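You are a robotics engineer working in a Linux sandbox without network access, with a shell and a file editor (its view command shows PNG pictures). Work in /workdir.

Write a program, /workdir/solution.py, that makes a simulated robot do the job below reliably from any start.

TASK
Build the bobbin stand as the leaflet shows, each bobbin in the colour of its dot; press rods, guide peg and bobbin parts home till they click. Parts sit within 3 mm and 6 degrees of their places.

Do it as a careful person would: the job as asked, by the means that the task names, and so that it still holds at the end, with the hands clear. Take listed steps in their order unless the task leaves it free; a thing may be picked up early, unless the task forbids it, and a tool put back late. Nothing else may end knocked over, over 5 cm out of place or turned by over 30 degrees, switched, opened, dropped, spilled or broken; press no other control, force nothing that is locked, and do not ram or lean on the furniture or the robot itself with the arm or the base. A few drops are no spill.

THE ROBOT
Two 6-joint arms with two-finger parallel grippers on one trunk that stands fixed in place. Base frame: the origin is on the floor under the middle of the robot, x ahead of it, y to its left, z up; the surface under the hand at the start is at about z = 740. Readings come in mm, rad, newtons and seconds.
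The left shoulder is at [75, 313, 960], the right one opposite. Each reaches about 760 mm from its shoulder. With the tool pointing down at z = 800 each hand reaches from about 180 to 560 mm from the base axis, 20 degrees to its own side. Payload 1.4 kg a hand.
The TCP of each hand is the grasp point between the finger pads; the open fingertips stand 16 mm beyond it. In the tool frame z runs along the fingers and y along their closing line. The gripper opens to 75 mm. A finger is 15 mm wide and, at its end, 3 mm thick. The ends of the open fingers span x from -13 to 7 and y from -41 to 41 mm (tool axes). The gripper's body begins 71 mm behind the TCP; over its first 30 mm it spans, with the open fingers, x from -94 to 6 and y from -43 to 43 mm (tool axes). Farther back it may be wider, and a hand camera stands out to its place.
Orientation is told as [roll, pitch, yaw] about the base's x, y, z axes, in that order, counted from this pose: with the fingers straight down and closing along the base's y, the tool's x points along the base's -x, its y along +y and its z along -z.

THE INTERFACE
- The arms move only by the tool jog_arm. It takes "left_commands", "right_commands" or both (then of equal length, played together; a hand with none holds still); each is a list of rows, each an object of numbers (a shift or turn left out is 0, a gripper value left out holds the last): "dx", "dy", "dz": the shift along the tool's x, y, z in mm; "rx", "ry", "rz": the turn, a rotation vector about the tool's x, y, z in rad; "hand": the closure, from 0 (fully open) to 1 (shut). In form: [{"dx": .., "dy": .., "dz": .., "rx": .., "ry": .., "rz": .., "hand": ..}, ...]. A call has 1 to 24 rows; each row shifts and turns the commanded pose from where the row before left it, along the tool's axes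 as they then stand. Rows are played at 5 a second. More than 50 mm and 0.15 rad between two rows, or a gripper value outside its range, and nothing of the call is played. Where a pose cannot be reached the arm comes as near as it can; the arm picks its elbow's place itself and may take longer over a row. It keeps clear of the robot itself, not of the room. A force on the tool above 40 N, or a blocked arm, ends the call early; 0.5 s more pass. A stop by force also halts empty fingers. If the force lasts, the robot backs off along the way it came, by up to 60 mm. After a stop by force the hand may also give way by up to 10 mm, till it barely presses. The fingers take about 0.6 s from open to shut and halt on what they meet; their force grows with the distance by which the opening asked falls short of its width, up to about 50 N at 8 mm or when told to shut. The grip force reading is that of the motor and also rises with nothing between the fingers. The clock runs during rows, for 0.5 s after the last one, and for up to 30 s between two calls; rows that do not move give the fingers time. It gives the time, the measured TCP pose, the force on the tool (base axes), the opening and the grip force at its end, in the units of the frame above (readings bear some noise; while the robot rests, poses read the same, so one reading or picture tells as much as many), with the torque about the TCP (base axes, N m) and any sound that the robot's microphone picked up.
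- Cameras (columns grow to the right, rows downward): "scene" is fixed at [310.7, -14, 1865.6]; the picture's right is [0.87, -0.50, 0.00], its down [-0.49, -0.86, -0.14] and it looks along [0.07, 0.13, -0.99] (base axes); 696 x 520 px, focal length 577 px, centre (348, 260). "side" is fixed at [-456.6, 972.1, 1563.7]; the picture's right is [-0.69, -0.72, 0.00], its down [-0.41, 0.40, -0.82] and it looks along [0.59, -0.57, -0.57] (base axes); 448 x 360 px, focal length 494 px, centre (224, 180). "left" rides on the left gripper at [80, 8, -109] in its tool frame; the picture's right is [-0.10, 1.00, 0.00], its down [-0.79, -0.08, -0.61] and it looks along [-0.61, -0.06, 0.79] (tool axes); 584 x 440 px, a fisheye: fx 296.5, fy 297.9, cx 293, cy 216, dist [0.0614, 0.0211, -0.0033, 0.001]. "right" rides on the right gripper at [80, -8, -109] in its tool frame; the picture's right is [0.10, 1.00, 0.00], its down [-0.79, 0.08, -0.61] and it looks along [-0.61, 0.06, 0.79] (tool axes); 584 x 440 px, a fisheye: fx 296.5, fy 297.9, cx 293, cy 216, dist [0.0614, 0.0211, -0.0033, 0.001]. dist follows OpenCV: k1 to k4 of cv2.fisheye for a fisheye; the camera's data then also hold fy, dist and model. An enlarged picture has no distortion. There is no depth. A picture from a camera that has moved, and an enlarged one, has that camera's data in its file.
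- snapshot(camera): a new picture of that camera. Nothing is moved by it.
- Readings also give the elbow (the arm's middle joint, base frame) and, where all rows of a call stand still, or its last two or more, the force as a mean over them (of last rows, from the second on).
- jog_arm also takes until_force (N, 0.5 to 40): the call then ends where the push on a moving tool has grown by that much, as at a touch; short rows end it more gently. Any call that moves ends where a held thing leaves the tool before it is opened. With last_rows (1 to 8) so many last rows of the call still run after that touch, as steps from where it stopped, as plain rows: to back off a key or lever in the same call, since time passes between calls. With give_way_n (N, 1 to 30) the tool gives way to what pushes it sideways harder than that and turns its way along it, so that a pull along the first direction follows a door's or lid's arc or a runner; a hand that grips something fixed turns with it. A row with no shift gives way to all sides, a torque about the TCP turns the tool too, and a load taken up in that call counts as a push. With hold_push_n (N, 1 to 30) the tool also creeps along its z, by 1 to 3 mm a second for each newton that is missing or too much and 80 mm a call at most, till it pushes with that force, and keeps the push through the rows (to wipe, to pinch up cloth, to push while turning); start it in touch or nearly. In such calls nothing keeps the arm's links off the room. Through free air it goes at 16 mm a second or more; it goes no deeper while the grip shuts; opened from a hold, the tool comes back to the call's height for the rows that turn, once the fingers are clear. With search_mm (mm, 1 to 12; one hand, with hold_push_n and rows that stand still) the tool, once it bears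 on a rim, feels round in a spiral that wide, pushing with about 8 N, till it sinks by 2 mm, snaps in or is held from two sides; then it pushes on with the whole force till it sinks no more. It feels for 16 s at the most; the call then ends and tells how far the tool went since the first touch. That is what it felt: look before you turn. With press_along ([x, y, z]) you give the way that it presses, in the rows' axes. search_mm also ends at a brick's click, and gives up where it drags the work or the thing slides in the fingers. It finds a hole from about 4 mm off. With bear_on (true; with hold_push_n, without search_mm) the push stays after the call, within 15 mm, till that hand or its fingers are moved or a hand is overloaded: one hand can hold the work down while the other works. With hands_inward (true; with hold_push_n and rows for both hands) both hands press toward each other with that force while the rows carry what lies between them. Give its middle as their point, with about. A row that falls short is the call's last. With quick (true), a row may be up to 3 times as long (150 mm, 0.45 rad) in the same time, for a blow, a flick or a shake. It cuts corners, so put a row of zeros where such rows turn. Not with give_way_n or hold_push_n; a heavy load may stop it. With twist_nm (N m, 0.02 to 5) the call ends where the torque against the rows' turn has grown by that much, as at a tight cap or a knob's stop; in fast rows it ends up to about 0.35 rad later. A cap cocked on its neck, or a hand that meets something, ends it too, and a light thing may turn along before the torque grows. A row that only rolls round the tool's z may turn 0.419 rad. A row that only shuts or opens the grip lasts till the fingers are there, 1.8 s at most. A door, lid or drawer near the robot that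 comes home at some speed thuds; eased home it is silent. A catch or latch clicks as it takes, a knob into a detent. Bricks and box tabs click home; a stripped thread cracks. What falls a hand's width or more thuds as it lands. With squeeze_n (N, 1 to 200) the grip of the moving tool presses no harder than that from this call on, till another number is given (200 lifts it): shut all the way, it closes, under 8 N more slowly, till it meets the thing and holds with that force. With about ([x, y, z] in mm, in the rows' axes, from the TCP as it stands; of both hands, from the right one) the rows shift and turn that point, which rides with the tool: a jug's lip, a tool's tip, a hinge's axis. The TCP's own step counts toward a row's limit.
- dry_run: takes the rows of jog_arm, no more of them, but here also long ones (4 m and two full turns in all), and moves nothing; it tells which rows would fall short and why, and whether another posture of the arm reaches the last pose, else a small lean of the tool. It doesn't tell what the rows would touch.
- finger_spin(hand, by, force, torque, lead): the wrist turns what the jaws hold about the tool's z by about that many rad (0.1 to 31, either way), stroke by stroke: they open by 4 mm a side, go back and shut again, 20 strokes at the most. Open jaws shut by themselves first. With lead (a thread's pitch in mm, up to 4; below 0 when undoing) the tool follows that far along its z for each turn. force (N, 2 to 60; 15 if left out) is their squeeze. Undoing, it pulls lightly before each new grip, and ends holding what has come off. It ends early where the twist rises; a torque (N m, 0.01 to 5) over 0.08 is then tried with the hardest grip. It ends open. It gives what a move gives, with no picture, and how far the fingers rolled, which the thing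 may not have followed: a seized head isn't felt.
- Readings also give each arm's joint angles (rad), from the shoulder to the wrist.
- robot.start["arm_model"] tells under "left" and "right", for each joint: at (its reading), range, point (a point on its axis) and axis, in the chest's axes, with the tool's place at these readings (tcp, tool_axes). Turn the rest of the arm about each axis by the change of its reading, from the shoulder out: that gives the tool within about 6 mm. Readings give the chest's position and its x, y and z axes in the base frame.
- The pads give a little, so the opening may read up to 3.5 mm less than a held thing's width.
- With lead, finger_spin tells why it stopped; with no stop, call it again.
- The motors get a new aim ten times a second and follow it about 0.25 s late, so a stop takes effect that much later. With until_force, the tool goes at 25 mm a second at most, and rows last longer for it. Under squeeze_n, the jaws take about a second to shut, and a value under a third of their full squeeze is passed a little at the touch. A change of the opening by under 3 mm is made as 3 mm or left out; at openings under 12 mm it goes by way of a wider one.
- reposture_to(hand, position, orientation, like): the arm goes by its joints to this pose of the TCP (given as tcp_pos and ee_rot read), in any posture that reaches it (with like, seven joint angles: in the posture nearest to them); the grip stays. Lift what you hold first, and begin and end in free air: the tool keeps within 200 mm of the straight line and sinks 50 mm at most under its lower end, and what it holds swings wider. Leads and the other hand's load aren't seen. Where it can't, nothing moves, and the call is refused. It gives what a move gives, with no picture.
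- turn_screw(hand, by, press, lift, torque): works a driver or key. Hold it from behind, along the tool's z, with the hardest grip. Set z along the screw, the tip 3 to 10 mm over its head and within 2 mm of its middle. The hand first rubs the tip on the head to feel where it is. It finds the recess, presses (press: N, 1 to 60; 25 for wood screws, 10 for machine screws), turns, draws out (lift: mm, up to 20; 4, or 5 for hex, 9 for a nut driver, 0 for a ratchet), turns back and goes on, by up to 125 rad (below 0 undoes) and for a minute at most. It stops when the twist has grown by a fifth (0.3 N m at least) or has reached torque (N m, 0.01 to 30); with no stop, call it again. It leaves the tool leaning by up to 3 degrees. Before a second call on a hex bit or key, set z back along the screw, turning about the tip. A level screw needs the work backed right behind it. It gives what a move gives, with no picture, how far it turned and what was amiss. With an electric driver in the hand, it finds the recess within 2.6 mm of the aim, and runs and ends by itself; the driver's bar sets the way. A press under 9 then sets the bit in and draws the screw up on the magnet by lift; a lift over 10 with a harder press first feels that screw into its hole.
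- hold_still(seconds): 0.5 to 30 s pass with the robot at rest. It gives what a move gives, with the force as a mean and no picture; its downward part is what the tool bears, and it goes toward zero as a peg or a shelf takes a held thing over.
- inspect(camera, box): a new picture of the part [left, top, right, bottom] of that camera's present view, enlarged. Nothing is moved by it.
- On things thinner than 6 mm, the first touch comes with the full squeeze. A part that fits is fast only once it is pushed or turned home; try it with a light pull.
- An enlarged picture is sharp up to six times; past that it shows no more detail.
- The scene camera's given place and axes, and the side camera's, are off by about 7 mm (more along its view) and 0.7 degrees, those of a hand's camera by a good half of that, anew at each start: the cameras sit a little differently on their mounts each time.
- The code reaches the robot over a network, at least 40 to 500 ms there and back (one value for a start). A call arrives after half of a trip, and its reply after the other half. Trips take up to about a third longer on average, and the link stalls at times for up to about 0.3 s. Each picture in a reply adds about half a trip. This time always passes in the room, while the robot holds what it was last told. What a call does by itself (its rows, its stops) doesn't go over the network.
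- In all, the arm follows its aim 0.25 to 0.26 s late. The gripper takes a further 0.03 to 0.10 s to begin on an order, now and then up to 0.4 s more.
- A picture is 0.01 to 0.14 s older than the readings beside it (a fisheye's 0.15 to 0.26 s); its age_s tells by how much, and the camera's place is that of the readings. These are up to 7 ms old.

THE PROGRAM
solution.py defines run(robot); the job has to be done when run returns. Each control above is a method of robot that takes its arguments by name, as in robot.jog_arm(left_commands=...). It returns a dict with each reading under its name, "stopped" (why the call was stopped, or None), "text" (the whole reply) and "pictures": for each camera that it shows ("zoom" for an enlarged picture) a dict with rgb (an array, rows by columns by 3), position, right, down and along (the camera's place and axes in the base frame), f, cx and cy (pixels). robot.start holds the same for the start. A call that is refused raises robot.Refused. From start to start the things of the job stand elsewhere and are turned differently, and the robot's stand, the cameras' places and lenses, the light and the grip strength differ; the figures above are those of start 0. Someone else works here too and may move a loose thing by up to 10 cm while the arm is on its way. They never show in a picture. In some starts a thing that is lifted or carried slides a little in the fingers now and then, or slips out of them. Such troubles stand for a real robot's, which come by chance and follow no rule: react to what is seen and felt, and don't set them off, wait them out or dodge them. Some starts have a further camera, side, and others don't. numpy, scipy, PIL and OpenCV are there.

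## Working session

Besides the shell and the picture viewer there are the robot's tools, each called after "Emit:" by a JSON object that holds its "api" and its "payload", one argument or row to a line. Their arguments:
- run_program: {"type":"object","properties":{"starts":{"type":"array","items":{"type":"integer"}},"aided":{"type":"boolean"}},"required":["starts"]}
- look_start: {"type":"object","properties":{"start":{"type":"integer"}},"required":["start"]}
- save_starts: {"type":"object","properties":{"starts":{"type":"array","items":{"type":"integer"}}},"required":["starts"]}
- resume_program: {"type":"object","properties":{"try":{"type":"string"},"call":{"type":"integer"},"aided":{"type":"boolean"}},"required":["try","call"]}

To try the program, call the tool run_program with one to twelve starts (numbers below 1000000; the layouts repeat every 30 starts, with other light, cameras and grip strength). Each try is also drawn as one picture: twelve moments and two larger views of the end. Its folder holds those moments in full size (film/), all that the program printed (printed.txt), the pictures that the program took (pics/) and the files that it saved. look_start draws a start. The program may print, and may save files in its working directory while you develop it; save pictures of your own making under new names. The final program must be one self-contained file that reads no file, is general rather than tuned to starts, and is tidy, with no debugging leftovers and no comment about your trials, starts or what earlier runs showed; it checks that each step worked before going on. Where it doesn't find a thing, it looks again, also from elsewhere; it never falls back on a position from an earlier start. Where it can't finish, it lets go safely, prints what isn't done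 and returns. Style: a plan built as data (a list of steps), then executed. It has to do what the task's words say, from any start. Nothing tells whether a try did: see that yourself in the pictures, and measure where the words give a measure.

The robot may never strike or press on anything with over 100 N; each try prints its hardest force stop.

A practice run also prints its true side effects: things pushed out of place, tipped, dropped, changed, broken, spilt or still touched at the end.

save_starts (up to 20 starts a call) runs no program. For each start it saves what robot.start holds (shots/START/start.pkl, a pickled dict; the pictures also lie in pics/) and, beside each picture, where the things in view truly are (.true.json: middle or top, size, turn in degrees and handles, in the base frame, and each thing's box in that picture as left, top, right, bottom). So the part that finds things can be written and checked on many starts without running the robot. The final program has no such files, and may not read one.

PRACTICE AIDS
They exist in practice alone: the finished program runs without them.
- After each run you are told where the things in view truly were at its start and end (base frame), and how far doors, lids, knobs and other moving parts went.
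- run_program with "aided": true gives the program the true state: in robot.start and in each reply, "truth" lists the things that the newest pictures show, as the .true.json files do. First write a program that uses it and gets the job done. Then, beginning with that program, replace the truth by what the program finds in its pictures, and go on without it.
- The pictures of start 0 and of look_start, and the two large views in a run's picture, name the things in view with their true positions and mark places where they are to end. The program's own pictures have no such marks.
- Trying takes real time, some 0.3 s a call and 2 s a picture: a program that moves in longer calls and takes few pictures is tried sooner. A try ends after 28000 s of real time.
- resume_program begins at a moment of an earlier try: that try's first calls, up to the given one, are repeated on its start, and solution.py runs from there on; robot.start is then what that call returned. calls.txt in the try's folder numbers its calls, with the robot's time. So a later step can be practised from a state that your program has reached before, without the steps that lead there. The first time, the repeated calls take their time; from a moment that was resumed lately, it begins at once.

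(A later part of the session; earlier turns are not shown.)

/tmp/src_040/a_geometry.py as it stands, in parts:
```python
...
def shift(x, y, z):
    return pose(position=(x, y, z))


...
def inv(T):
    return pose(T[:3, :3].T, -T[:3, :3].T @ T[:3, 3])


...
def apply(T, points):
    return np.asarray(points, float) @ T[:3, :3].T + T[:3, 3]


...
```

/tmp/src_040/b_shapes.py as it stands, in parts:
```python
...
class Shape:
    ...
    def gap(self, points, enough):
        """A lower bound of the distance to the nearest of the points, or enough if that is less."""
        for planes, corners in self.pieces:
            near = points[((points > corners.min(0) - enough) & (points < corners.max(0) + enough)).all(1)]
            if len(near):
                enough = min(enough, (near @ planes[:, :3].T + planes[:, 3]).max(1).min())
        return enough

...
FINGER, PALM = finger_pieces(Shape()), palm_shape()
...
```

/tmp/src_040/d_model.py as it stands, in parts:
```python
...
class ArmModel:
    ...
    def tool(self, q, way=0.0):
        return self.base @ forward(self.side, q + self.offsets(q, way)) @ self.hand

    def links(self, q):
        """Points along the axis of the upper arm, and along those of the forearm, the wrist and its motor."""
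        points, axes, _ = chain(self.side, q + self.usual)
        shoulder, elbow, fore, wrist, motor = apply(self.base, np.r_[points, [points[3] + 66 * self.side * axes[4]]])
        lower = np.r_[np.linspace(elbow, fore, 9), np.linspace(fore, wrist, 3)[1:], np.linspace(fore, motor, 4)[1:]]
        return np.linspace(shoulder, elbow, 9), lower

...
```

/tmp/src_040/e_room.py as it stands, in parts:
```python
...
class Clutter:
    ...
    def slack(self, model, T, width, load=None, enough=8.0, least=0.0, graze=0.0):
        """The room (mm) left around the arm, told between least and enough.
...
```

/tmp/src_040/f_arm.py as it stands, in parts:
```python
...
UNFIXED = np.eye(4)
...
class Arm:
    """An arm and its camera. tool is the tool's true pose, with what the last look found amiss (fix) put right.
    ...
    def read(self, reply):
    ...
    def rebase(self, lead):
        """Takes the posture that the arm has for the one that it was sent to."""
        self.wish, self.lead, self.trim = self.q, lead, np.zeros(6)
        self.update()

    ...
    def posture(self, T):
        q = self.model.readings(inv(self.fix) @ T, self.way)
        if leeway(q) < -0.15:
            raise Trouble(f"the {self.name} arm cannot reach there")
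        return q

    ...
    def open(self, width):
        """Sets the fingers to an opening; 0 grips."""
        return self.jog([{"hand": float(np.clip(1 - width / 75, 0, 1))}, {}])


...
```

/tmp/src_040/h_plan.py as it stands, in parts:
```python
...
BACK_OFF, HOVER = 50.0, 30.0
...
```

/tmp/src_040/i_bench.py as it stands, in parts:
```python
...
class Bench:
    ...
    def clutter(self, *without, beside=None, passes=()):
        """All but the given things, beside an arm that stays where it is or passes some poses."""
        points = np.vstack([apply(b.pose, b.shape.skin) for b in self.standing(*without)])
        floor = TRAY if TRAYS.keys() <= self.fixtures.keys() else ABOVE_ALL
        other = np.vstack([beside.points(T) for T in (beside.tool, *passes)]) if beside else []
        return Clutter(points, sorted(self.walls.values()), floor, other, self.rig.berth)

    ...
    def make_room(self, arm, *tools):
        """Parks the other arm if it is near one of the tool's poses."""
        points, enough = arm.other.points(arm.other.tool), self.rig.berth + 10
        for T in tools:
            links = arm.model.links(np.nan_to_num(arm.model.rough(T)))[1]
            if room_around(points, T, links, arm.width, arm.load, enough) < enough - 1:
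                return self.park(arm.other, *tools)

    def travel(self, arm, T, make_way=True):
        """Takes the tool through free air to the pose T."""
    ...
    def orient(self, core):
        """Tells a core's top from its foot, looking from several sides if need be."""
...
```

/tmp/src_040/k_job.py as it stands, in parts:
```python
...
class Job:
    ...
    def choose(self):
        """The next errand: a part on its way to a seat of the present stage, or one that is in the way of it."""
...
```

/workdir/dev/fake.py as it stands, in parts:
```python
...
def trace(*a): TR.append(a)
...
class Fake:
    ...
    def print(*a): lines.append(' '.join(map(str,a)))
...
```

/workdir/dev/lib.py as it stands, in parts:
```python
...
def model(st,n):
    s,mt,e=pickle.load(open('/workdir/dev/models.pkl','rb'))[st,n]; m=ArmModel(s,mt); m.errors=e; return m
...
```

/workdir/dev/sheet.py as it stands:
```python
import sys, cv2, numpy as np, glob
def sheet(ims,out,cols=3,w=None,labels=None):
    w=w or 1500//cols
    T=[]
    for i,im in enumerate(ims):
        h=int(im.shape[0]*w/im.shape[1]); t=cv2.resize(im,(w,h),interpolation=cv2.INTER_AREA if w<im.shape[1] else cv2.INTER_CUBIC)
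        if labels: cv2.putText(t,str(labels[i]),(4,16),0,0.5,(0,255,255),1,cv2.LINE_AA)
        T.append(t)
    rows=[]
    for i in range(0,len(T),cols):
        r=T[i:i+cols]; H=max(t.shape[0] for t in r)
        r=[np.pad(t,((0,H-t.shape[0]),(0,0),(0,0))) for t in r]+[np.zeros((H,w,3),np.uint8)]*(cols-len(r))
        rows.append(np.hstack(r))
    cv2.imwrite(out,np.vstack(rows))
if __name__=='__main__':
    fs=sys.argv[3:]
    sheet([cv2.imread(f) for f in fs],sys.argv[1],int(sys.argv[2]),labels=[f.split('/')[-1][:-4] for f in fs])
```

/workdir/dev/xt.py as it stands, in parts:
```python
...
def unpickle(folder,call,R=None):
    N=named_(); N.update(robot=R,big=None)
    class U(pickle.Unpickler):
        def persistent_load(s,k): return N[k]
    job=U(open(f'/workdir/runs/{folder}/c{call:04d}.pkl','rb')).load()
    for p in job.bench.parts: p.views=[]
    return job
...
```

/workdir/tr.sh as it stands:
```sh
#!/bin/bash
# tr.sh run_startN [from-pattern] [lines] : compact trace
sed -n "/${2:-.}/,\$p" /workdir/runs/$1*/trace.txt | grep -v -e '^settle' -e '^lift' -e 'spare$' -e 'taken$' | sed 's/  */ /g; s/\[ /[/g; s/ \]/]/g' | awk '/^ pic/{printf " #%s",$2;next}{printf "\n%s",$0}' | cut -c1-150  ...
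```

View /tmp/v.png

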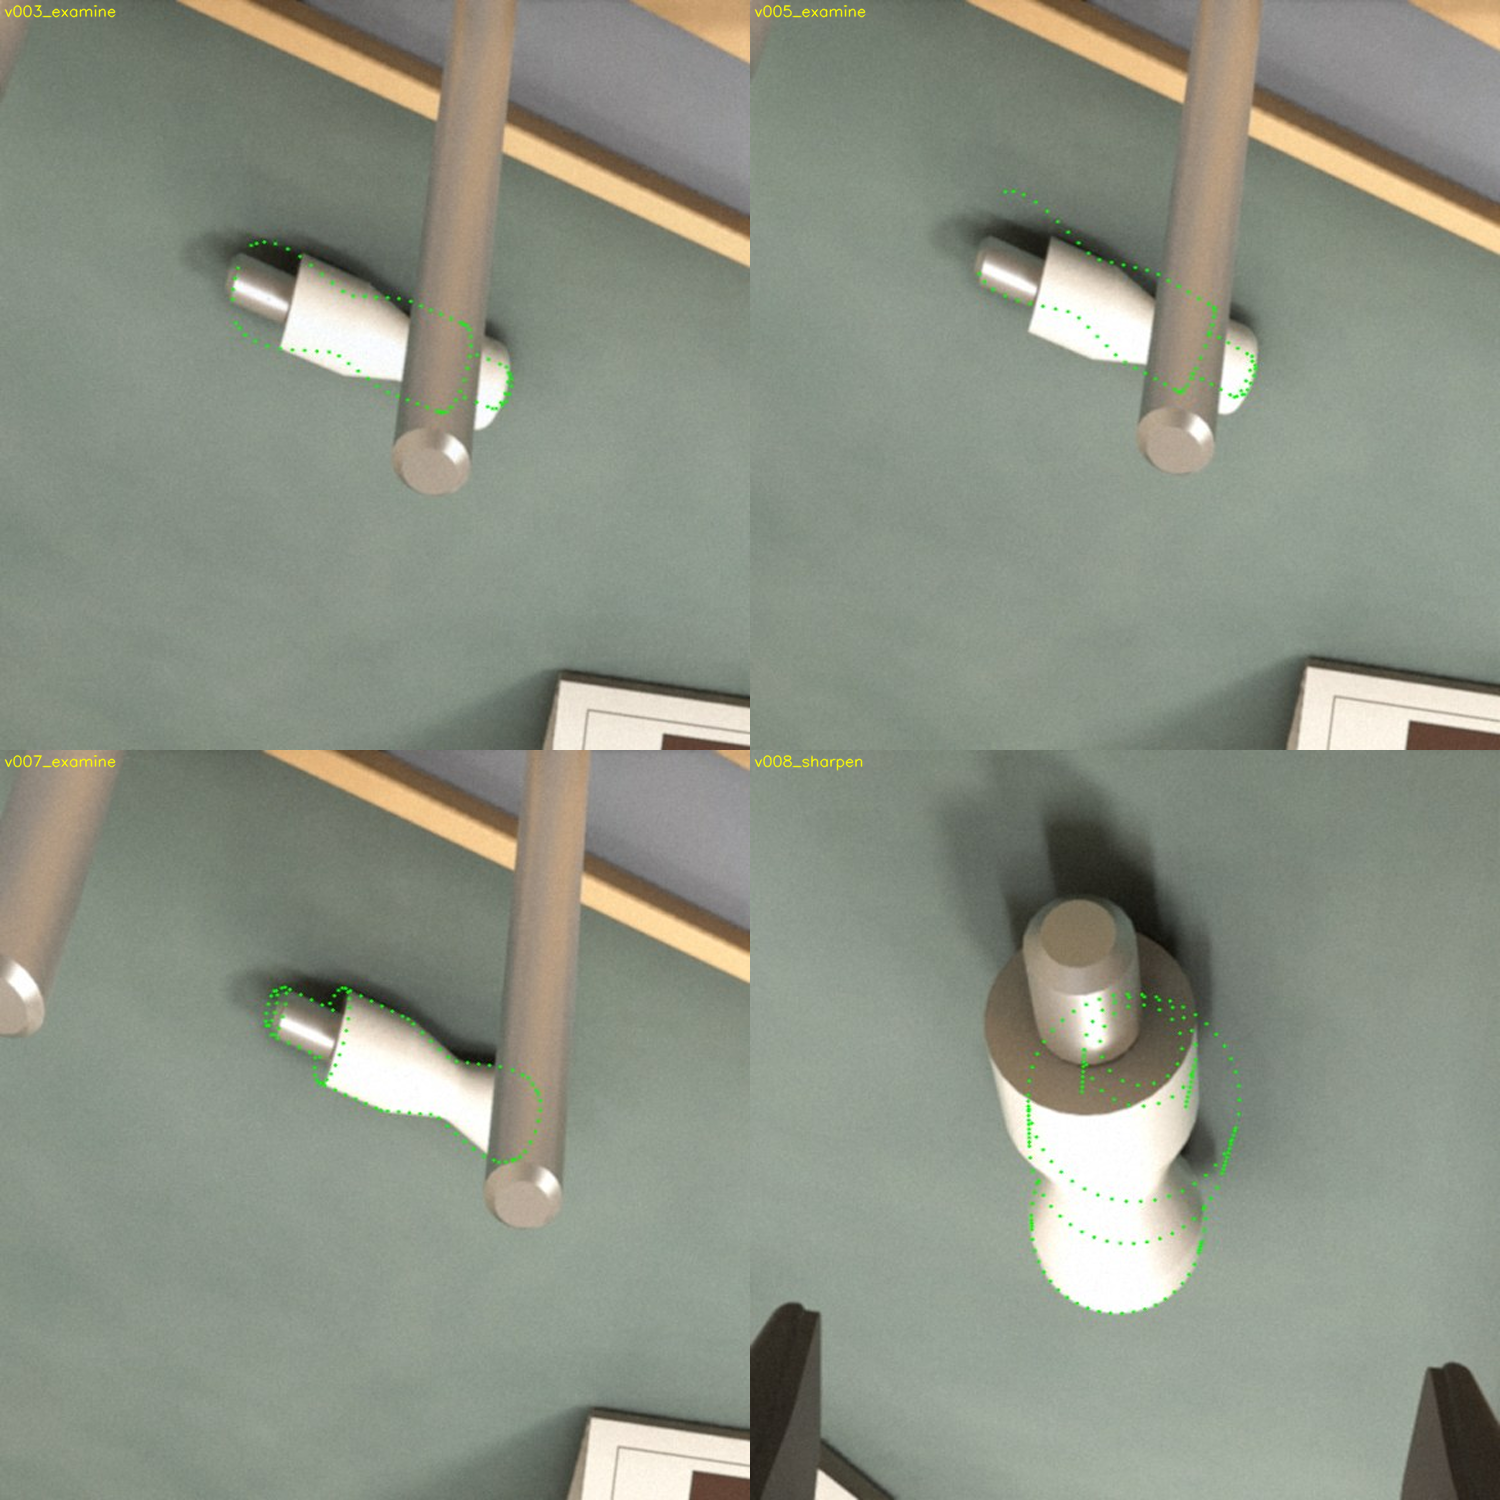

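```bash
cd /workdir; cat > tt.sh <<'E'
#!/bin/bash
# tt.sh run_startN nth-trouble lines-before [lines-after]
f=/workdir/runs/$1/trace.txt; n=$(grep -n TROUBLE $f | sed -n "$2p" | cut -d: -f1)
sed -n "$((n-$3)),$((n+${4:-0}))p" $f | grep -v -e 'spare$' -e 'taken$' -e neighbour -e '^plank' | sed 's/  */ /g; s/\[ /[/g; s/ \]/]/g' | awk '/^ pic/{printf " #%s",$2;next}{printf "\n%s",$0}' | cut -c1-130; echo
E
chmod +x tt.sh; ./tt.sh 040_start48 1 10 46 | grep -v followed;  ./tt.sh 040_start30 1 16 22
```

```text
grip 69.5 [1.49 -0.76 4.84]
feel 0.68 252 [-0.83 0.23 0.01 -0.29 -0.3 0.02] #72
CHECKPOINT 564 cpu 178
CHECKPOINT 569 cpu 179
 plank moved by 0.78
=== teal core left -2.73 30 -60 seat 1126.1
TROUBLE there is no free way for the left arm
 plank moved by 0.78
=== teal core left -4.23 30 -60 seat 1133.5
TROUBLE there is no free way for the left arm
 plank moved by 0.76
=== teal core left -5.73 30 -60 seat 1150.8
TROUBLE there is no free way for the left arm
 plank moved by 0.79
=== teal core right -4.85 -10 10 rest 1179.8
round 0.08 66 [-0.51 -0.85 -0.19]
sharpen teal core 0.04 0.04 256 [-0.1 -2.5 0.01 -1.54 -0.98 0.] #73
TROUBLE the teal core is not where it was
 plank moved by 0.9
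tray 0.81 0.76 318.0 -352.0 272.0
 guess teal core 0.98 0.74 [472.06 -49.38 758.35] 
 guess purple core 0.95 0.73 [413.21 -448.64 763.21] 
 guess rail 0.78 0.87 [334.94 -349.73 757.06]  #74
round 0.92 62 [-0.01 -0.53 -0.98]
sharpen teal core 0.62 0.61 210 [-0.41 -0.1 -0.06 0.24 -0.21 -0.] #75
orient teal core [3.63 15.64]
=== teal core right -4.99 30 10 rest 1266.1


 offset [[0.88 1.31 20.71]] [-0.03 -0.07]
settle [1.85 -0.94 -0.48 0.07 0.13 0.08] 2.21
settle [-0.85 -0.65 -0.71 -0.13 -0.18 -0.09] 1.28
settle [-0.55 0.34 -0.44 -0.33 -0.19 -0.08] 0.83
 dip 9.0 10.18 [-1.3 -2. 1.8]
 dip 5.0 9.47 [-1.2 -0.8 1.4]
 bear 1.5 2 [0.58 1.6 10.33] [0.44 0.62 0.41] False
 bear 5 2 [-1.41 -0.41 7.1] [0.91 0.36 2.84] False
 bear 2.0 0.0 [-0.59 -0.85 7.63] [0.13 -0.2 0.55] False
 bear 4 0.0 [0.58 5.57 7.58] [-0.77 -0.79 3.7] False
 bear 8 0.0 [-0.65 5.39 4.54] [0.71 1.12 6.66] False
 bear 12 0.0 [-1.24 4.82 2.63] [-0.89 -1.73 12.6] False
 bear 16 0.0 [-4.75 4.91 0.85] [-0.43 -0.5 16.41] False
 bear 20 0.0 [-7.11 5.95 -0.03] [0.21 0.58 19.3] False
 bear 24 0.0 [-10.49 5.45 -5.19] [0.93 1.82 21.55] False
!! 283.4 None stopped in row 7 (right hand): the arm was blocked; the commanded pose is now the measured one
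TROUBLE a move was stopped: stopped in row 7 (right hand): the arm was blocked; the commanded pose is now the measured one
 followed [-1. 6. -3. -4. 0. -2.]
 plank moved by 0.1
=== guide peg right -0.0 7 7 seat 294.7
 followed [-1. 5. -15. 12. -1. -6.]
round 0.94 34 [-0.48 -0.64 0.44]
sharpen guide peg 0.91 0.91 128 [-0.34 -0.06 1.2 0.06 -1.12 0.] #12
TROUBLE the guide peg lies otherwise than it seemed
 plank moved by 0.33
=== guide peg left -0.03 -4 -4 seat 303.6
 followed [13. -9. 11. -3. 9. 10.]
 followed [-1. 8. 5. -6. 1. -6.]
round 0.89 28 [-0.08 1.31 -0.67]
sharpen guide peg 0.84 0.44 232 [-0.47 0.15 1.96 0.13 -0.29 0.] #13
settle [0.36 0.62 0.32 0.24 0.01 -0.32] 0.78
sharpen guide peg 0.82 0.58 351 [0.41 0.29 -0.38 -0.06 -0.17 0.] #14
settle [1.15 0.47 0.88 -0.02 -0.24 -0.42] 1.52
settle [0.63 0.08 -0.34 0.09 -0.32 -0.13] 0.72
```

```bash
cd /workdir; cat > dev/t64.py <<'E'
exec(open('dev/lib.py').read()); exec(open('dev/xt.py').read().split('run_=run')[0])
def trace(*a): pass
def follow(s,path,speed=40):
    print('  FOLLOW',s.name,len(path),s.model.tool(path[-1])[:3,3].round())
    s.q=path[-1]; s.fix=UNFIXED; s.rebase(np.zeros(6))
Arm.follow=follow
def opn(s,w): s.width=w
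Arm.open=opn
if __name__=='__main__':
    job=unpickle('040_start48',569); b=job.bench
    st,p,mv=job.choose(); a=mv.arm; a.width=mv.pick.opening
    ready=mv.pick.tool@shift(0,0,-BACK_OFF); print(p,a.name,p.middle,a.tool[:3,3],a.q,ready[:3,3],a.posture(ready))
    b.make_room(a,mv.pick.tool); cl=b.clutter(beside=a.other)
    print('slack',cl.slack(a.model,a.tool,a.width,None,50,-50),cl.slack(a.model,ready,a.width,None,50,-50))
    for q in np.linspace(a.q,a.posture(ready),12): T=a.model.tool(q); print(T[:3,3].round(),round(cl.slack(a.model,T,a.width,None,50,-50)),round(PALM.gap(apply(inv(T),a.model.links(q)[0]),99)-47))
    t0=time.process_time()
    try: b.travel(a,ready)
    except Trouble as t: print(t)
    print(time.process_time()-t0)
E
python dev/t64.py
```

```text
teal core left [480.  -70.  756.5] [ 309.9   309.08 1015.1 ] [-0.07 -0.35  2.    1.05  1.56 -0.  ] [441.47 -84.02 805.  ] [0.85 1.09 0.87 1.   2.05 1.22]
  FOLLOW right 2 [ 310. -310. 1010.]
slack 50.0 5.886295676036525
[ 310.  309. 1015.] 50 52
[ 339.  290. 1017.] 50 52
[ 367.  267. 1014.] 50 52
[ 395.  238. 1007.] 50 52
[419. 205. 995.] 50 52
[439. 168. 979.] 50 52
[455. 127. 959.] 50 52
[465.  85. 934.] 50 52
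[469.  41. 907.] 50 52
[466.  -2. 875.] 22 52
[457. -45. 841.] 9 52
[442. -84. 805.] 6 52
there is no free way for the left arm
13.190023465
```

```bash
cd /workdir
for n in 1 2 3; do ./tt.sh 040_start44 $n 16; done;  ./tt.sh 040_start44 4 8;  ./tt.sh 040_start44 5 16
```

```text
watch 0.93 3280 [288.74 220.4 871.97]
 followed [-3. 3. -5. 6. -2. -7.]
measure 0.72 192 0.95 618 [-0.2 2. -0.1 -0.2 -0.2 -0.1] [-0.3 -1.2 1.1 0.3 -0. 0.2] #23
 in hand [1.5 -0.06 0.13 -0.13 -0.09 0.05]
 offset [[5.19 -2.87 46.04]] [-1.62 -0.8]
measure 0.68 190 0.95 618 [-0.1 -0.2 0.1 0.1 -0. 0.] [-0.1 -1.3 -0.3 0.2 -0. 0.1] #24
 in hand [0.18 0. -0.19 -0.16 -0.12 0.09]
 offset [[7.07 2.15 43.79]] [-1.59 -1.31]
settle [17.25 4. 16.58 -0.68 2.2 -0.01] 25.26
settle [18.71 2.99 14.73 -0.8 2.65 0.1] 25.57
settle [20.95 3.13 13.52 -0.85 3.22 0.13] 27.44
settle [20.92 2.87 13.34 -0.69 3.26 0.37] 27.34
settle [20.99 2.48 13.31 -0.63 3.3 0.32] 27.35
settle [21.39 2.61 13.67 -0.66 3.37 0.3] 27.92
TROUBLE something is in the way of the right hand


watch 0.97 2034 [337.15 250.64 882.08]
 followed [-1. 9. -3. 24. -4. -24.]
measure 0.76 202 0.92 632 [-0.8 1. 1.2 -0.1 -0.2 -0.1] [-3.2 -2.8 1.3 0.5 -0.2 0.4] #26
 in hand [-0.31 -0.02 0.45 -0.05 0.89 -0.06]
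 offset [[6.99 4.21 43.98]] [1.95 0.52]
measure 0.75 204 0.92 647 [0. 0. -0. 0. -0.1 -0.] [-0.1 -0.7 -0.1 0.2 -0.1 0.1] #27
 in hand [0.24 0.03 0.18 0.07 0.08 -0.1]
 offset [[5.44 3.34 43.58]] [-1.26 -1.3]
settle [16.84 -0.4 15.34 0.08 2.07 -0.5] 23.51
settle [17.13 -1.05 14.85 0.13 2.13 -0.42] 23.52
settle [16.99 -1.24 14.64 0.25 2.44 -0.48] 23.47
settle [17.08 -1.55 14.88 0.26 2.34 -0.46] 23.65
settle [16.25 -2.01 14.83 0.37 2.35 -0.42] 23.0
settle [16.22 -2.64 15.09 0.81 2.06 -0.47] 23.17
TROUBLE something is in the way of the right hand


watch 0.46 1468 [245.52 144.83 930.51]
 followed [-1. -1. 9. -10. 1. -6.]
measure 0.78 202 0.98 615 [-0.6 0.7 -0.1 0.3 0.2 -0.] [0.3 -6.8 -2.9 1. -0.3 0.4] #29
 in hand [0.67 -0.02 0.52 -0.02 0.67 -0.04]
 offset [[7.32 3.74 41.98]] [-0.58 -0.71]
measure 0.8 203 0.96 614 [-0.2 0.6 0. -0.1 0. -0.1] [-0.9 1.8 0.4 -0.1 -0.1 -0.1] #30
 in hand [-0.51 -0.14 0.14 -0.23 2.6 0.23]
 offset [[6.74 4.27 42.33]] [-1.33 0.39]
settle [22.28 2.07 8.63 -1.09 3.04 1.51] 26.68
settle [21. 1.72 7.7 -0.73 3.09 1.71] 25.22
settle [21.37 2.27 7.99 -0.54 3.33 1.65] 25.89
settle [21.34 2.61 7.62 -0.7 3.45 1.56] 25.99
settle [21.32 2.67 7.66 -0.55 3.24 1.49] 25.76
settle [21.31 2.39 7.59 -0.71 3.58 1.65] 26.05
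TROUBLE something is in the way of the right hand


settle [21.34 2.61 7.62 -0.7 3.45 1.56] 25.99
settle [21.32 2.67 7.66 -0.55 3.24 1.49] 25.76
settle [21.31 2.39 7.59 -0.71 3.58 1.65] 26.05
TROUBLE something is in the way of the right hand
 followed [-6. -6. -1. -1. -6. -2.]
 plank moved by 2.14
SHORT row 2 (row 2: joint 4 at its end (1 is at the shoulder); short by 10.0 mm and 0.122 rad) [311.9 -35.84 979.] [308.92 307.81 
TROUBLE the right arm fell short

 #31
=== rod left -2.31 40 -50 seat 523.3
 followed [1. 2. 2. -4. 4. 5.]
round 0.62 66 [0.76 0.22 0.34]
sharpen rod 0.63 0.56 126 [-12. -1.89 0.9 -0.92 5.93 -0.03] #32
settle [-0.42 1.7 0.01 -0.07 0.57 0.17] 1.75
sharpen rod 0.41 0.41 354 [-1.12 -1.09 0.12 0.32 0.55 -0.] #33
settle [-0.64 -0.67 0.59 -0.14 0.3 0.35] 1.09
settle [3.39 0.06 2.42 0.11 0.71 0.3] 4.16
settle [4.21 -0.17 1.47 0.27 0.74 0.39] 4.46
settle [3.99 0.07 1.32 0.1 0.61 -0.03] 4.2
settle [3.92 0.54 1.25 0.02 0.74 -0.14] 4.15
TROUBLE something is in the way of the left hand
```

```bash
cd /workdir; ./tr.sh 040_start44 "^CHECKPOINT 1[67]" 30 | tail -22; ls runs/040_start44/v02[0-4]*; python -c "
import cv2; i=cv2.imread('runs/040_start44/v024_measure.jpg'); print(i.shape); cv2.imwrite('/tmp/v.png',cv2.resize(i,None,fx=1100/i.shape[1],fy=1100/i.shape[1],interpolation=cv2.INTER_AREA))"
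```

```text
measure 0.9 183 0.89 764 [-0.1 1.9 -0. -0.3 0.2 -0.2] [-0.1 0.2 0. 0.1 0. 0.] #18
 in hand [0.25 0.03 -0.31 0.03 -0.21 -0.01]
 offset [[-0.44 1.29 24.07]] [0.09 0.39]
 dip 14.0 17.64 [-1.2 0.8 2.3]
 bear 1.5 2 [-0.62 -4.04 18.13] [-0.63 -0.74 1.62] False
 bear 5 2 [-1.18 0.76 13.27] [2.88 -1.23 0.68] False
 bear 8 2.5 [-3.3 3.73 3.46] [4.1 -1.88 2.97] False
 bear 2.0 0.0 [-2.72 3.46 3.98] [4.28 -1.81 -3.57] False
 bear 4 0.0 [-2. 3.31 0.41] [1.09 -0.75 2.59] False
 bear 8 0.0 [-2.24 2.15 -0.01] [0.92 -0.19 6.55] False
!! 351.8 snap None
 bear 12 0.0 [-2.44 2.2 -2.21] [-0.03 0.6 11.17] True
 bear 4 0.0 [-1.49 1.99 -0.48] [1.09 0.51 0.94] True
 bear 2.0 0.0 [-1.78 1.53 -0.32] [0.54 0.16 -0.14] True
CHECKPOINT 206 cpu 47
plank 0.93 149
 plank moved by 2.33
=== rod right -0.56 35 35 seat 360.7
 followed [0. 3. -2. 3. -1. -4.]
round 0.98 56 [-4.09 0.22 1.85]
 neighbour rod 0.91 47

runs/040_start44/v020_sharpen.jpg
runs/040_start44/v021_feel.jpg
runs/040_start44/v022_feel.jpg
runs/040_start44/v023_measure.jpg
runs/040_start44/v024_measure.jpg
(584, 2336, 3)
```

View /tmp/v.png

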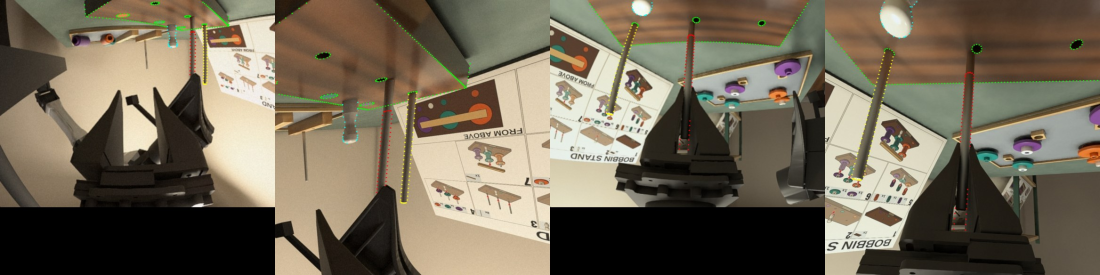

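```bash
cd /workdir; ./tr.sh 040_start44 "=== rod right -0.56" 26 | grep -v neighbour; python -c "
import cv2,numpy as np; i=cv2.imread('runs/040_start44/v024_measure.jpg'); j=cv2.imread('runs/040_start44/v021_feel.jpg'); k=cv2.imread('runs/040_start44/v020_sharpen.jpg')
f=lambda a: cv2.resize(a,(584,584))
cv2.imwrite('/tmp/v.png',np.hstack([f(k),f(j),i[:,584:1168]]))"
```

```text
=== rod right -0.56 35 35 seat 360.7
 followed [0. 3. -2. 3. -1. -4.]
round 0.98 56 [-4.09 0.22 1.85]
sharpen rod 0.95 0.96 108 [0.44 -0.03 0.71 0.05 -3.36 -0.] #19
sharpen rod 0.97 0.97 214 [0.55 0.15 -0.39 -0.01 -0.13 -0.] #20
grip 7.0 [-0.14 0.01 0.]
feel 0.82 76 [0.9 -0.5 0.85 -0.26 0.57 0.26] #21
CHECKPOINT 218 cpu 55
 followed [1. -3. 3. 0. 3. 3.]
 followed [-1. -4. 9. -14. -7. 3.]
feel 0.79 76 [0.04 0.01 0.06 0.42 -2.09 -0.29] #22
watch 0.93 3280 [288.74 220.4 871.97]
 followed [-3. 3. -5. 6. -2. -7.]
measure 0.72 192 0.95 618 [-0.2 2. -0.1 -0.2 -0.2 -0.1] [-0.3 -1.2 1.1 0.3 -0. 0.2] #23
 in hand [1.5 -0.06 0.13 -0.13 -0.09 0.05]
 offset [[5.19 -2.87 46.04]] [-1.62 -0.8]
measure 0.68 190 0.95 618 [-0.1 -0.2 0.1 0.1 -0. 0.] [-0.1 -1.3 -0.3 0.2 -0. 0.1] #24
 in hand [0.18 0. -0.19 -0.16 -0.12 0.09]
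 offset [[7.07 2.15 43.79]] [-1.59 -1.31]
TROUBLE something is in the way of the right hand
 followed [3. -1. -5. 0. 3. 4.]
plank 0.89 141
```

View /tmp/v.png

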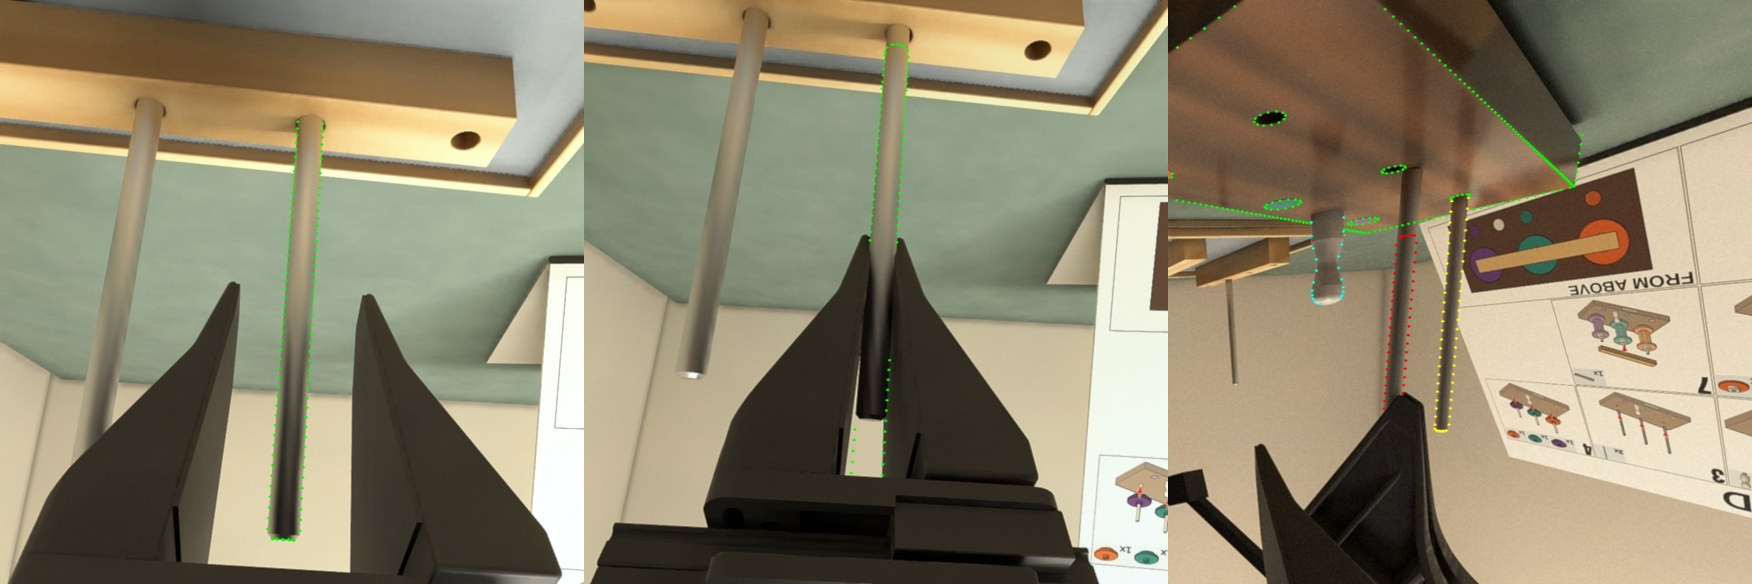

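```bash
cd /workdir; cat src/c_vision.py src/g_find.py
```

```text
# -------------------------------------------------------------------- vision

class View:
    """A picture with its lens, the pose of its camera, and the hands that may hide things in it."""

    def __init__(self, picture, camera=None, hands=(), mat=None):
        self.rgb = picture["rgb"].astype(np.float32)
        self.light = (self.rgb / 255) ** 2.2
        self.size = np.array(self.rgb.shape[1::-1])
        told = pose(orthogonal(np.array([picture[k] for k in ("right", "down", "along")]).T), picture["position"])
        self.camera = told if camera is None else camera
        self.fisheye = picture.get("dist")
        self.focal = np.array([picture["f"], picture.get("fy", picture["f"])])
        self.centre = np.array([picture["cx"], picture["cy"]]) - (0.5 if self.fisheye is None else 0.7)
        self.riders, self.mat = [(hand.shape, inv(self.camera) @ hand.pose) for hand in hands], mat

    @property
    def hands(self):
        return [Body(shape, self.camera @ at) for shape, at in self.riders]

    def project(self, points, camera=None):
        X = apply(inv(self.camera if camera is None else camera), points)
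        if self.fisheye is None:
            return self.centre + self.focal * X[..., :2] / np.maximum(X[..., 2:], 1e-3)
        r = np.maximum(norm(X[..., :2], axis=-1, keepdims=True), 1e-9)
        off = np.arctan2(r, X[..., 2:])
        return self.centre + self.focal * X[..., :2] * off * np.polyval([*self.fisheye[::-1], 1], off ** 2) / r

    def shows(self, pixels, border=3):
        return ((pixels > border) & (pixels < self.size - 1 - border)).all(-1)

    def sample(self, image, pixels):
        grid = np.asarray(pixels, np.float32).reshape(-1, 2)
        rows = np.resize(grid, (len(grid) // 1024 + 1, 1024, 2))
        values = cv2.remap(image, rows, None, cv2.INTER_LINEAR, borderMode=cv2.BORDER_REPLICATE)
        return values.reshape((-1,) + image.shape[2:])[:len(grid)].reshape(pixels.shape[:-1] + image.shape[2:])

    def contrast(self, pixels, normals, reach):
        """The strength of edges along each normal, in half pixels from -reach to reach."""
        along = np.arange(-reach - 0.75, reach + 1, 0.5)
        line = pixels[:, None] + along[:, None] * normals[:, None]
        tangents = (normals[:, ::-1] * [1, -1])[:, None]
        light = sum(self.sample(self.light, line + k * tangents) for k in (-2, -1, 0, 1, 2)) / 5
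        level = cv2.blur(light.max(-1), (12, 1))[:, 1:-2]
        return norm(light[:, 3:] - light[:, :-3], axis=-1) * 77 / (level + 0.01) ** 0.545


class Body:
    """A shape at a pose. spread is how far it may be off, as a covariance about pivot."""

    def __init__(self, shape, at, spread=None, pivot=(0, 0, 0)):
        self.shape, self.pose, self.spread, self.pivot = shape, at, spread, np.asarray(pivot, float)
        self.match = self.seen = 0.0

    def hides(self, eye, points, grow):
        back = inv(self.pose)
        return self.shape.hides(apply(back, eye), apply(back, points), grow)


def spread(mm, degrees, axes=np.eye(3)):
    both = np.kron(np.eye(2), axes)
    return both @ np.diag(np.r_[np.ones(3) * mm, np.radians(np.ones(3) * degrees)] ** 2) @ both.T


FIXED = spread(0, 0)


def visible_edges(view, body, others):
    """The body's edge points in sight: places, pixels, normals, and normal pixels per mm."""
    eye = view.camera[:3, 3]
    local_eye = apply(inv(body.pose), eye)
    step = np.clip(7 * norm(local_eye) / view.focal[0], 1.2, 6)
    points, tangents = body.shape.edges(local_eye, step)
    keep = ~body.shape.hides(local_eye, points, -0.15)
    points, tangents = apply(body.pose, points[keep]), tangents[keep] @ body.pose[:3, :3].T
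    keep = view.shows(view.project(points)) & (norm(np.cross(tangents, unit(points - eye)), axis=1) > 0.15)
    for other in (*view.hands, *others):
        if other is not body and keep.any():
            keep[keep] = ~other.hides(eye, points[keep], 0.3)
    points, tangents = points[keep], tangents[keep]
    pixels = view.project(points)
    slopes = np.stack([view.project(points + 0.01 * e) - pixels for e in np.eye(3)], -1) / 0.01
    normals = unit(np.einsum("nij,nj->ni", slopes, tangents))[:, ::-1] * [1, -1]
    return points, pixels, normals, np.einsum("ni,nij->nj", normals, slopes)


def edge_peaks(strength):
    """Sub-pixel places of the peaks in each row of strength, and their weights (0 elsewhere)."""
    a, b, c = strength[:, :-2], strength[:, 1:-1], strength[:, 2:]
    places = (np.arange(b.shape[1]) - (b.shape[1] - 1) / 2) / 2
    places = places + 0.25 * np.clip((a - c) / np.minimum(a - 2 * b + c, -1e-6), -1, 1)
    nearby = cv2.dilate(b, np.ones((1, 17)))
    return places, ((b >= a) & (b > c)) * b ** 2 / (b ** 2 + 7.0 ** 2) * np.sqrt(b / (nearby + 1e-6))


def best_guess(slopes, weights, mean, covariance, rng):
    """A random search, narrowing step by step, for the shift that lays most points on edges."""
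    prior, middle, rows = np.linalg.inv(covariance), (weights.shape[1] - 1) / 2, np.arange(len(slopes))
    centres, scatter = mean[None], covariance
    for _ in range(7):
        width = np.clip(0.5 * np.sqrt(np.median(np.einsum("ni,ij,nj->n", slopes, scatter, slopes))), 1, 12)
        kernel = np.exp(-0.5 * (np.arange(-int(2 * width), int(2 * width) + 1) / width) ** 2)
        padded = np.pad(weights, ((0, 0), (len(kernel) // 2,) * 2))
        score = np.max([k * padded[:, i:i + weights.shape[1]] for i, k in enumerate(kernel)], 0)
        tries = rng.multivariate_normal(0 * mean, scatter, 1200) + centres[rng.integers(len(centres), size=1200)]
        index = np.clip(np.rint(2 * tries @ slopes.T + middle).astype(int), 0, weights.shape[1] - 1)
        merit = score[rows, index].sum(1) - 0.7 * np.einsum("ni,ij,nj->n", tries - mean, prior, tries - mean)
        centres = tries[np.argsort(-merit)[:40]]
        scatter = 0.15 * np.cov(centres.T) + 0.15 * scatter
    return centres[0]


def align(views, bodies, loose=(), reaches=(12, 4, 2, 2), search=False):
    """Moves the bodies that have a spread until their edges lie on those in the pictures.

    Bodies without a spread only hide things, and FIXED ones serve as landmarks. loose lists
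    (views, spread) of cameras that may move too. Sets each body's match (the share of its edges
    that were found) and its covariance.
    """
    shown = sorted((b for b in bodies if b.spread is not None), key=lambda b: b.spread is FIXED)
    free = [b for b in shown if b.spread is not FIXED]
    spreads = [b.spread for b in free] + [s for _, s in loose]
    n = 6 * len(spreads)
    covariance, total = np.zeros((n, n)), np.zeros(n)
    for i, s in enumerate(spreads):
        covariance[6 * i:6 * i + 6, 6 * i:6 * i + 6] = s
    prior = np.linalg.inv(covariance)
    for stage, reach in enumerate(reaches):
        pivots = [apply(b.pose, b.pivot) for b in free] + [group[0].camera[:3, 3] for group, _ in loose]
        slopes, strength, owner = [], [], []
        for view, (i, body) in itertools.product(views, enumerate(shown)):
            points, pixels, normals, gain = visible_edges(view, body, bodies)
            if len(points):
                block = np.zeros((len(points), n))
                movers = [(i, 1)] * (i < len(free)) + [(len(free) + k, -1) for k, (group, _) in enumerate(loose) if view in group]
                for k, sign in movers:
                    block[:, 6 * k:6 * k + 6] = sign * np.c_[gain, np.cross(points - pivots[k], gain)]
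                slopes.append(block)
                strength.append(view.contrast(pixels, normals, reach))
                owner += [i] * len(points)
        if len(owner) < 12:
            for body in shown:
                body.match = body.seen = 0.0
            return
        slopes, owner = np.vstack(slopes), np.array(owner)
        places, weights = edge_peaks(np.vstack(strength))
        x, rows, widths = np.zeros(n), np.arange(len(owner)), np.geomspace(reach / 1.5, max(reach / 8, 0.4), 6)
        if search and stage == 0:
            thin = slice(None, None, len(owner) // 400 + 1)
            x = best_guess(slopes[thin], weights[thin], -total, covariance, np.random.default_rng(0))
            widths = (2, 1.5, 1)
        for width in widths:
            like = weights / (1 + ((places - (slopes @ x)[:, None]) / width) ** 2) ** 2
            pick = like.argmax(1)
            w = 0.3 * like[rows, pick] / width ** 2
            information = slopes.T @ (slopes * w[:, None]) + prior
            x = np.linalg.solve(information, slopes.T @ (w * places[rows, pick]) - prior @ total)
        total += x
        moves = [shift(*p) @ twist(v) @ shift(*-p) for p, v in zip(pivots, x.reshape(-1, 6))]
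        for body, move in zip(free, moves):
            body.pose = move @ body.pose
        for (group, _), move in zip(loose, moves[len(free):]):
            for view in group:
                view.camera = move @ view.camera
    hit = (np.abs(places[rows, pick] - slopes @ x) < 1.0) & (weights[rows, pick] > 0.3)
    for i, body in enumerate(shown):
        body.seen = (owner == i).sum()
        body.match = hit[owner == i].sum() / max(body.seen, 1)
        body.covariance = np.linalg.inv(information)[6 * i:6 * i + 6, 6 * i:6 * i + 6]


# ------------------------------------------------------------ finding things

COLOURS = ("orange", "teal", "purple")
CELL = 2.0
FIELD = np.array([[100.0, -650.0], [900.0, 820.0]])


def ramp(value, low, high):
    return np.clip((value - low) / (high - low), 0, 1)


def tones(view):
    """Logarithmic redness, blueness and brightness of each pixel."""
    r, g, b = np.log(cv2.GaussianBlur(view.rgb, (0, 0), 0.6) + 8).transpose(2, 0, 1)
    return np.dstack([r - g, b - g, np.max([r, g, b], 0)])


def mat_tone(view):
    """The tones of the green table mat, which serve as this picture's white balance."""
    x, y = np.meshgrid(np.arange(260, 620, 5.0), np.arange(-400, 650, 5.0))
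    pixels = view.project(np.stack([x, y, 0 * x + TABLE], -1))
    seen = view.sample(tones(view), pixels[view.shows(pixels)])
    seen = seen[seen[:, 2] > np.percentile(seen[:, 2], 70) - 0.6]
    return np.median(seen[np.argsort(seen[:, 0] + seen[:, 1])[:len(seen) // 3 + 1]], 0)


def materials(view):
    """For each material, how much each pixel looks like it (0 to 1)."""
    red, blue, bright = np.float32(tones(view) - view.mat).transpose(2, 0, 1)
    on_mat = (np.hypot(red, blue) < 0.03) & (np.abs(bright) < 0.5)
    bright = bright - np.median(np.r_[bright[on_mat], np.zeros(3000, np.float32)])
    burnt = ramp(view.rgb, 238, 252).transpose(2, 0, 1)
    hot, yellow = red + 0.3 * burnt[0] - 0.1 * burnt[1], 0.1 * burnt[1] - blue
    grey = np.maximum(ramp(np.hypot(red - 0.09, blue - 0.05), 0.24, 0.14), burnt.min(0))
    wide, narrow = (cv2.getStructuringElement(cv2.MORPH_ELLIPSE, (n, n)) for n in (29, 13))
    streak = cv2.morphologyEx(bright, cv2.MORPH_CLOSE, narrow) - cv2.morphologyEx(bright, cv2.MORPH_OPEN, narrow)
    return {"orange": ramp(hot, 0.28, 0.42) * ramp(blue, -0.05, -0.18),
            "teal": ramp(red, -0.15, -0.35),
            "purple": ramp(blue, 0.18, 0.35) * ramp(red, 0.1, 0.25),
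            "beech": ramp(hot + yellow, 0.12, 0.3) * ramp(yellow, 0.02, 0.12) * ramp(red, 0.55, 0.4) * ramp(bright, -0.3, 0.1),
            "walnut": ramp(red, 0.08, 0.2) * ramp(np.abs(blue + 0.05), 0.3, 0.2),
            "white": grey * ramp(bright, 0.1, 0.6),
            "ivory": grey * ramp(bright, 0.0, 0.3) * ramp(cv2.morphologyEx(bright, cv2.MORPH_TOPHAT, wide), 0.08, 0.25),
            "steel": grey * np.maximum(ramp(streak, 0.08, 0.25), ramp(red, 0.1, 0.16)),
            "lit": ramp(bright, -0.75, -0.55)}


def unhidden(view, bodies):
    """A mask of the pixels that none of the bodies covers."""
    mask = np.ones(view.rgb.shape[:2], np.float32)
    for body in bodies:
        for _, corners in body.shape.pieces:
            corners = apply(body.pose, corners)
            if apply(inv(view.camera), corners)[:, 2].min() > 10:
                cv2.fillConvexPoly(mask, cv2.convexHull(view.project(corners).astype(np.int32)), 0)
    return mask


class Survey:
    """Maps of the table from above, one for each material and height, merged from several views."""

    def __init__(self, views, covers=()):
        self.views, self.sources, self.maps = views, [], {}
        for view in views:
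            looks = materials(view)
            looks["lit"] *= unhidden(view, (*view.hands, *covers))
            self.sources.append((view, looks))
        self.grid = np.stack(np.meshgrid(*(np.arange(*span, CELL) for span in FIELD.T), indexing="ij"), -1)

    def map(self, material, height):
        if (material, height) not in self.maps:
            points = np.dstack([self.grid, np.full(self.grid.shape[:2], height)])
            total, weight = 0.0, 0.02
            for view, looks in self.sources:
                pixels, rays = view.project(points), points - view.camera[:3, 3]
                lit, value = view.sample(np.dstack([looks["lit"], looks[material]]), pixels).transpose(2, 0, 1)
                distance = norm(rays, axis=-1)
                share = lit * view.shows(pixels) * np.minimum(view.focal[0] / distance, 1) * (rays[..., 2] / distance) ** 4
                total, weight = total + share * value, weight + share
            self.maps[material, height] = np.pad(np.float32(total / weight), 150)
        return self.maps[material, height]

    def search(self, template, yaws, region=FIELD, count=3, own=None):
        """The best places (score, x, y, yaw) of a template: rows of material (None: own), height, points, weight."""
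        (x0, y0), (x1, y1) = ((np.clip(region, *FIELD) - FIELD[0]) / CELL).astype(int)
        scores = np.zeros((len(yaws), x1 - x0, y1 - y0), np.float32)
        for score, yaw in zip(scores, yaws):
            for material, height, points, weight in template:
                image = self.map(material or own, height)
                steps = np.rint(points @ rot(UP * yaw)[:2, :2].T / CELL).astype(int) + 150
                score += sum(image[x0 + i:x1 + i, y0 + j:y1 + j] for i, j in steps) * (weight / len(points))
        best, found = scores.max(0), []
        for _ in range(count):
            i, j = np.unravel_index(best.argmax(), best.shape)
            found.append((float(best[i, j]), *self.grid[x0 + i, y0 + j], yaws[scores[:, i, j].argmax()]))
            cv2.circle(best, (int(j), int(i)), 12, -9, -1)
        return found


def ring(radius, at=(0, 0), n=16):
    return circle(0, radius, n)[0][:, :2] + at[:2]


def patch(x, y, nx, ny, at=(0, 0)):
    return np.array(list(itertools.product(np.linspace(-x, x, nx), np.linspace(-y, y, ny)))) + at


def border(x, y, nx, ny, at=(0, 0)):
    return np.r_[patch(x, y, nx, 2, at), patch(x, y, 2, ny + 2, at)[np.arange(2 * ny + 4) % (ny + 2) % (ny + 1) > 0]]


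def degrees(*span):
    return np.radians(np.arange(*span))


PLANK_TEMPLATE = [("walnut", PLANK_TOP, border(128, 53, 10, 4), 0.5), ("walnut", PLANK_TOP, border(147, 72, 10, 4), -0.5)]
PLANK_TEMPLATE += [(colour, PLANK_TOP, ring(radius, dot, 6), weight) for colour, dot in zip(COLOURS, DOTS)
                   for radius, weight in ((4, 0.2), (16, -0.2))]
RIM_TEMPLATE = [("beech", 750.0, border(127.5, 167.5, 14, 16), 1.3), ("beech", 750.0, border(141, 181, 7, 8), -1)]
RACK_TEMPLATE = [("beech", 768.0, patch(86, 8, 12, 2, (0, 120)), 0.4)] + [(*row[:3], row[3] * 0.6) for row in RIM_TEMPLATE]
LEAFLET_TEMPLATE = [("white", TABLE + up * 0.866, patch(0, 200, 1, 12, (up / 2, 0)), weight)
                    for up, weight in ((8, 0.6), (60, 0.4))] + [("white", TABLE, patch(0, 200, 1, 12, (-15, 0)), -1)]


def fit(views, body, covers):
    """Aligns a body with the three views that show it best."""
    counts = [len(visible_edges(view, body, covers)[0]) for view in views]
    best = [copy.copy(views[i]) for i in np.argsort(counts)[::-1][:3]]
    align(best[:1], [body, *covers], reaches=(12, 5), search=True)
    align(best, [body, *covers], [([view], spread(1.0, 0.25)) for view in best[1:]], reaches=(7, 3, 2))
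    return body.match
```

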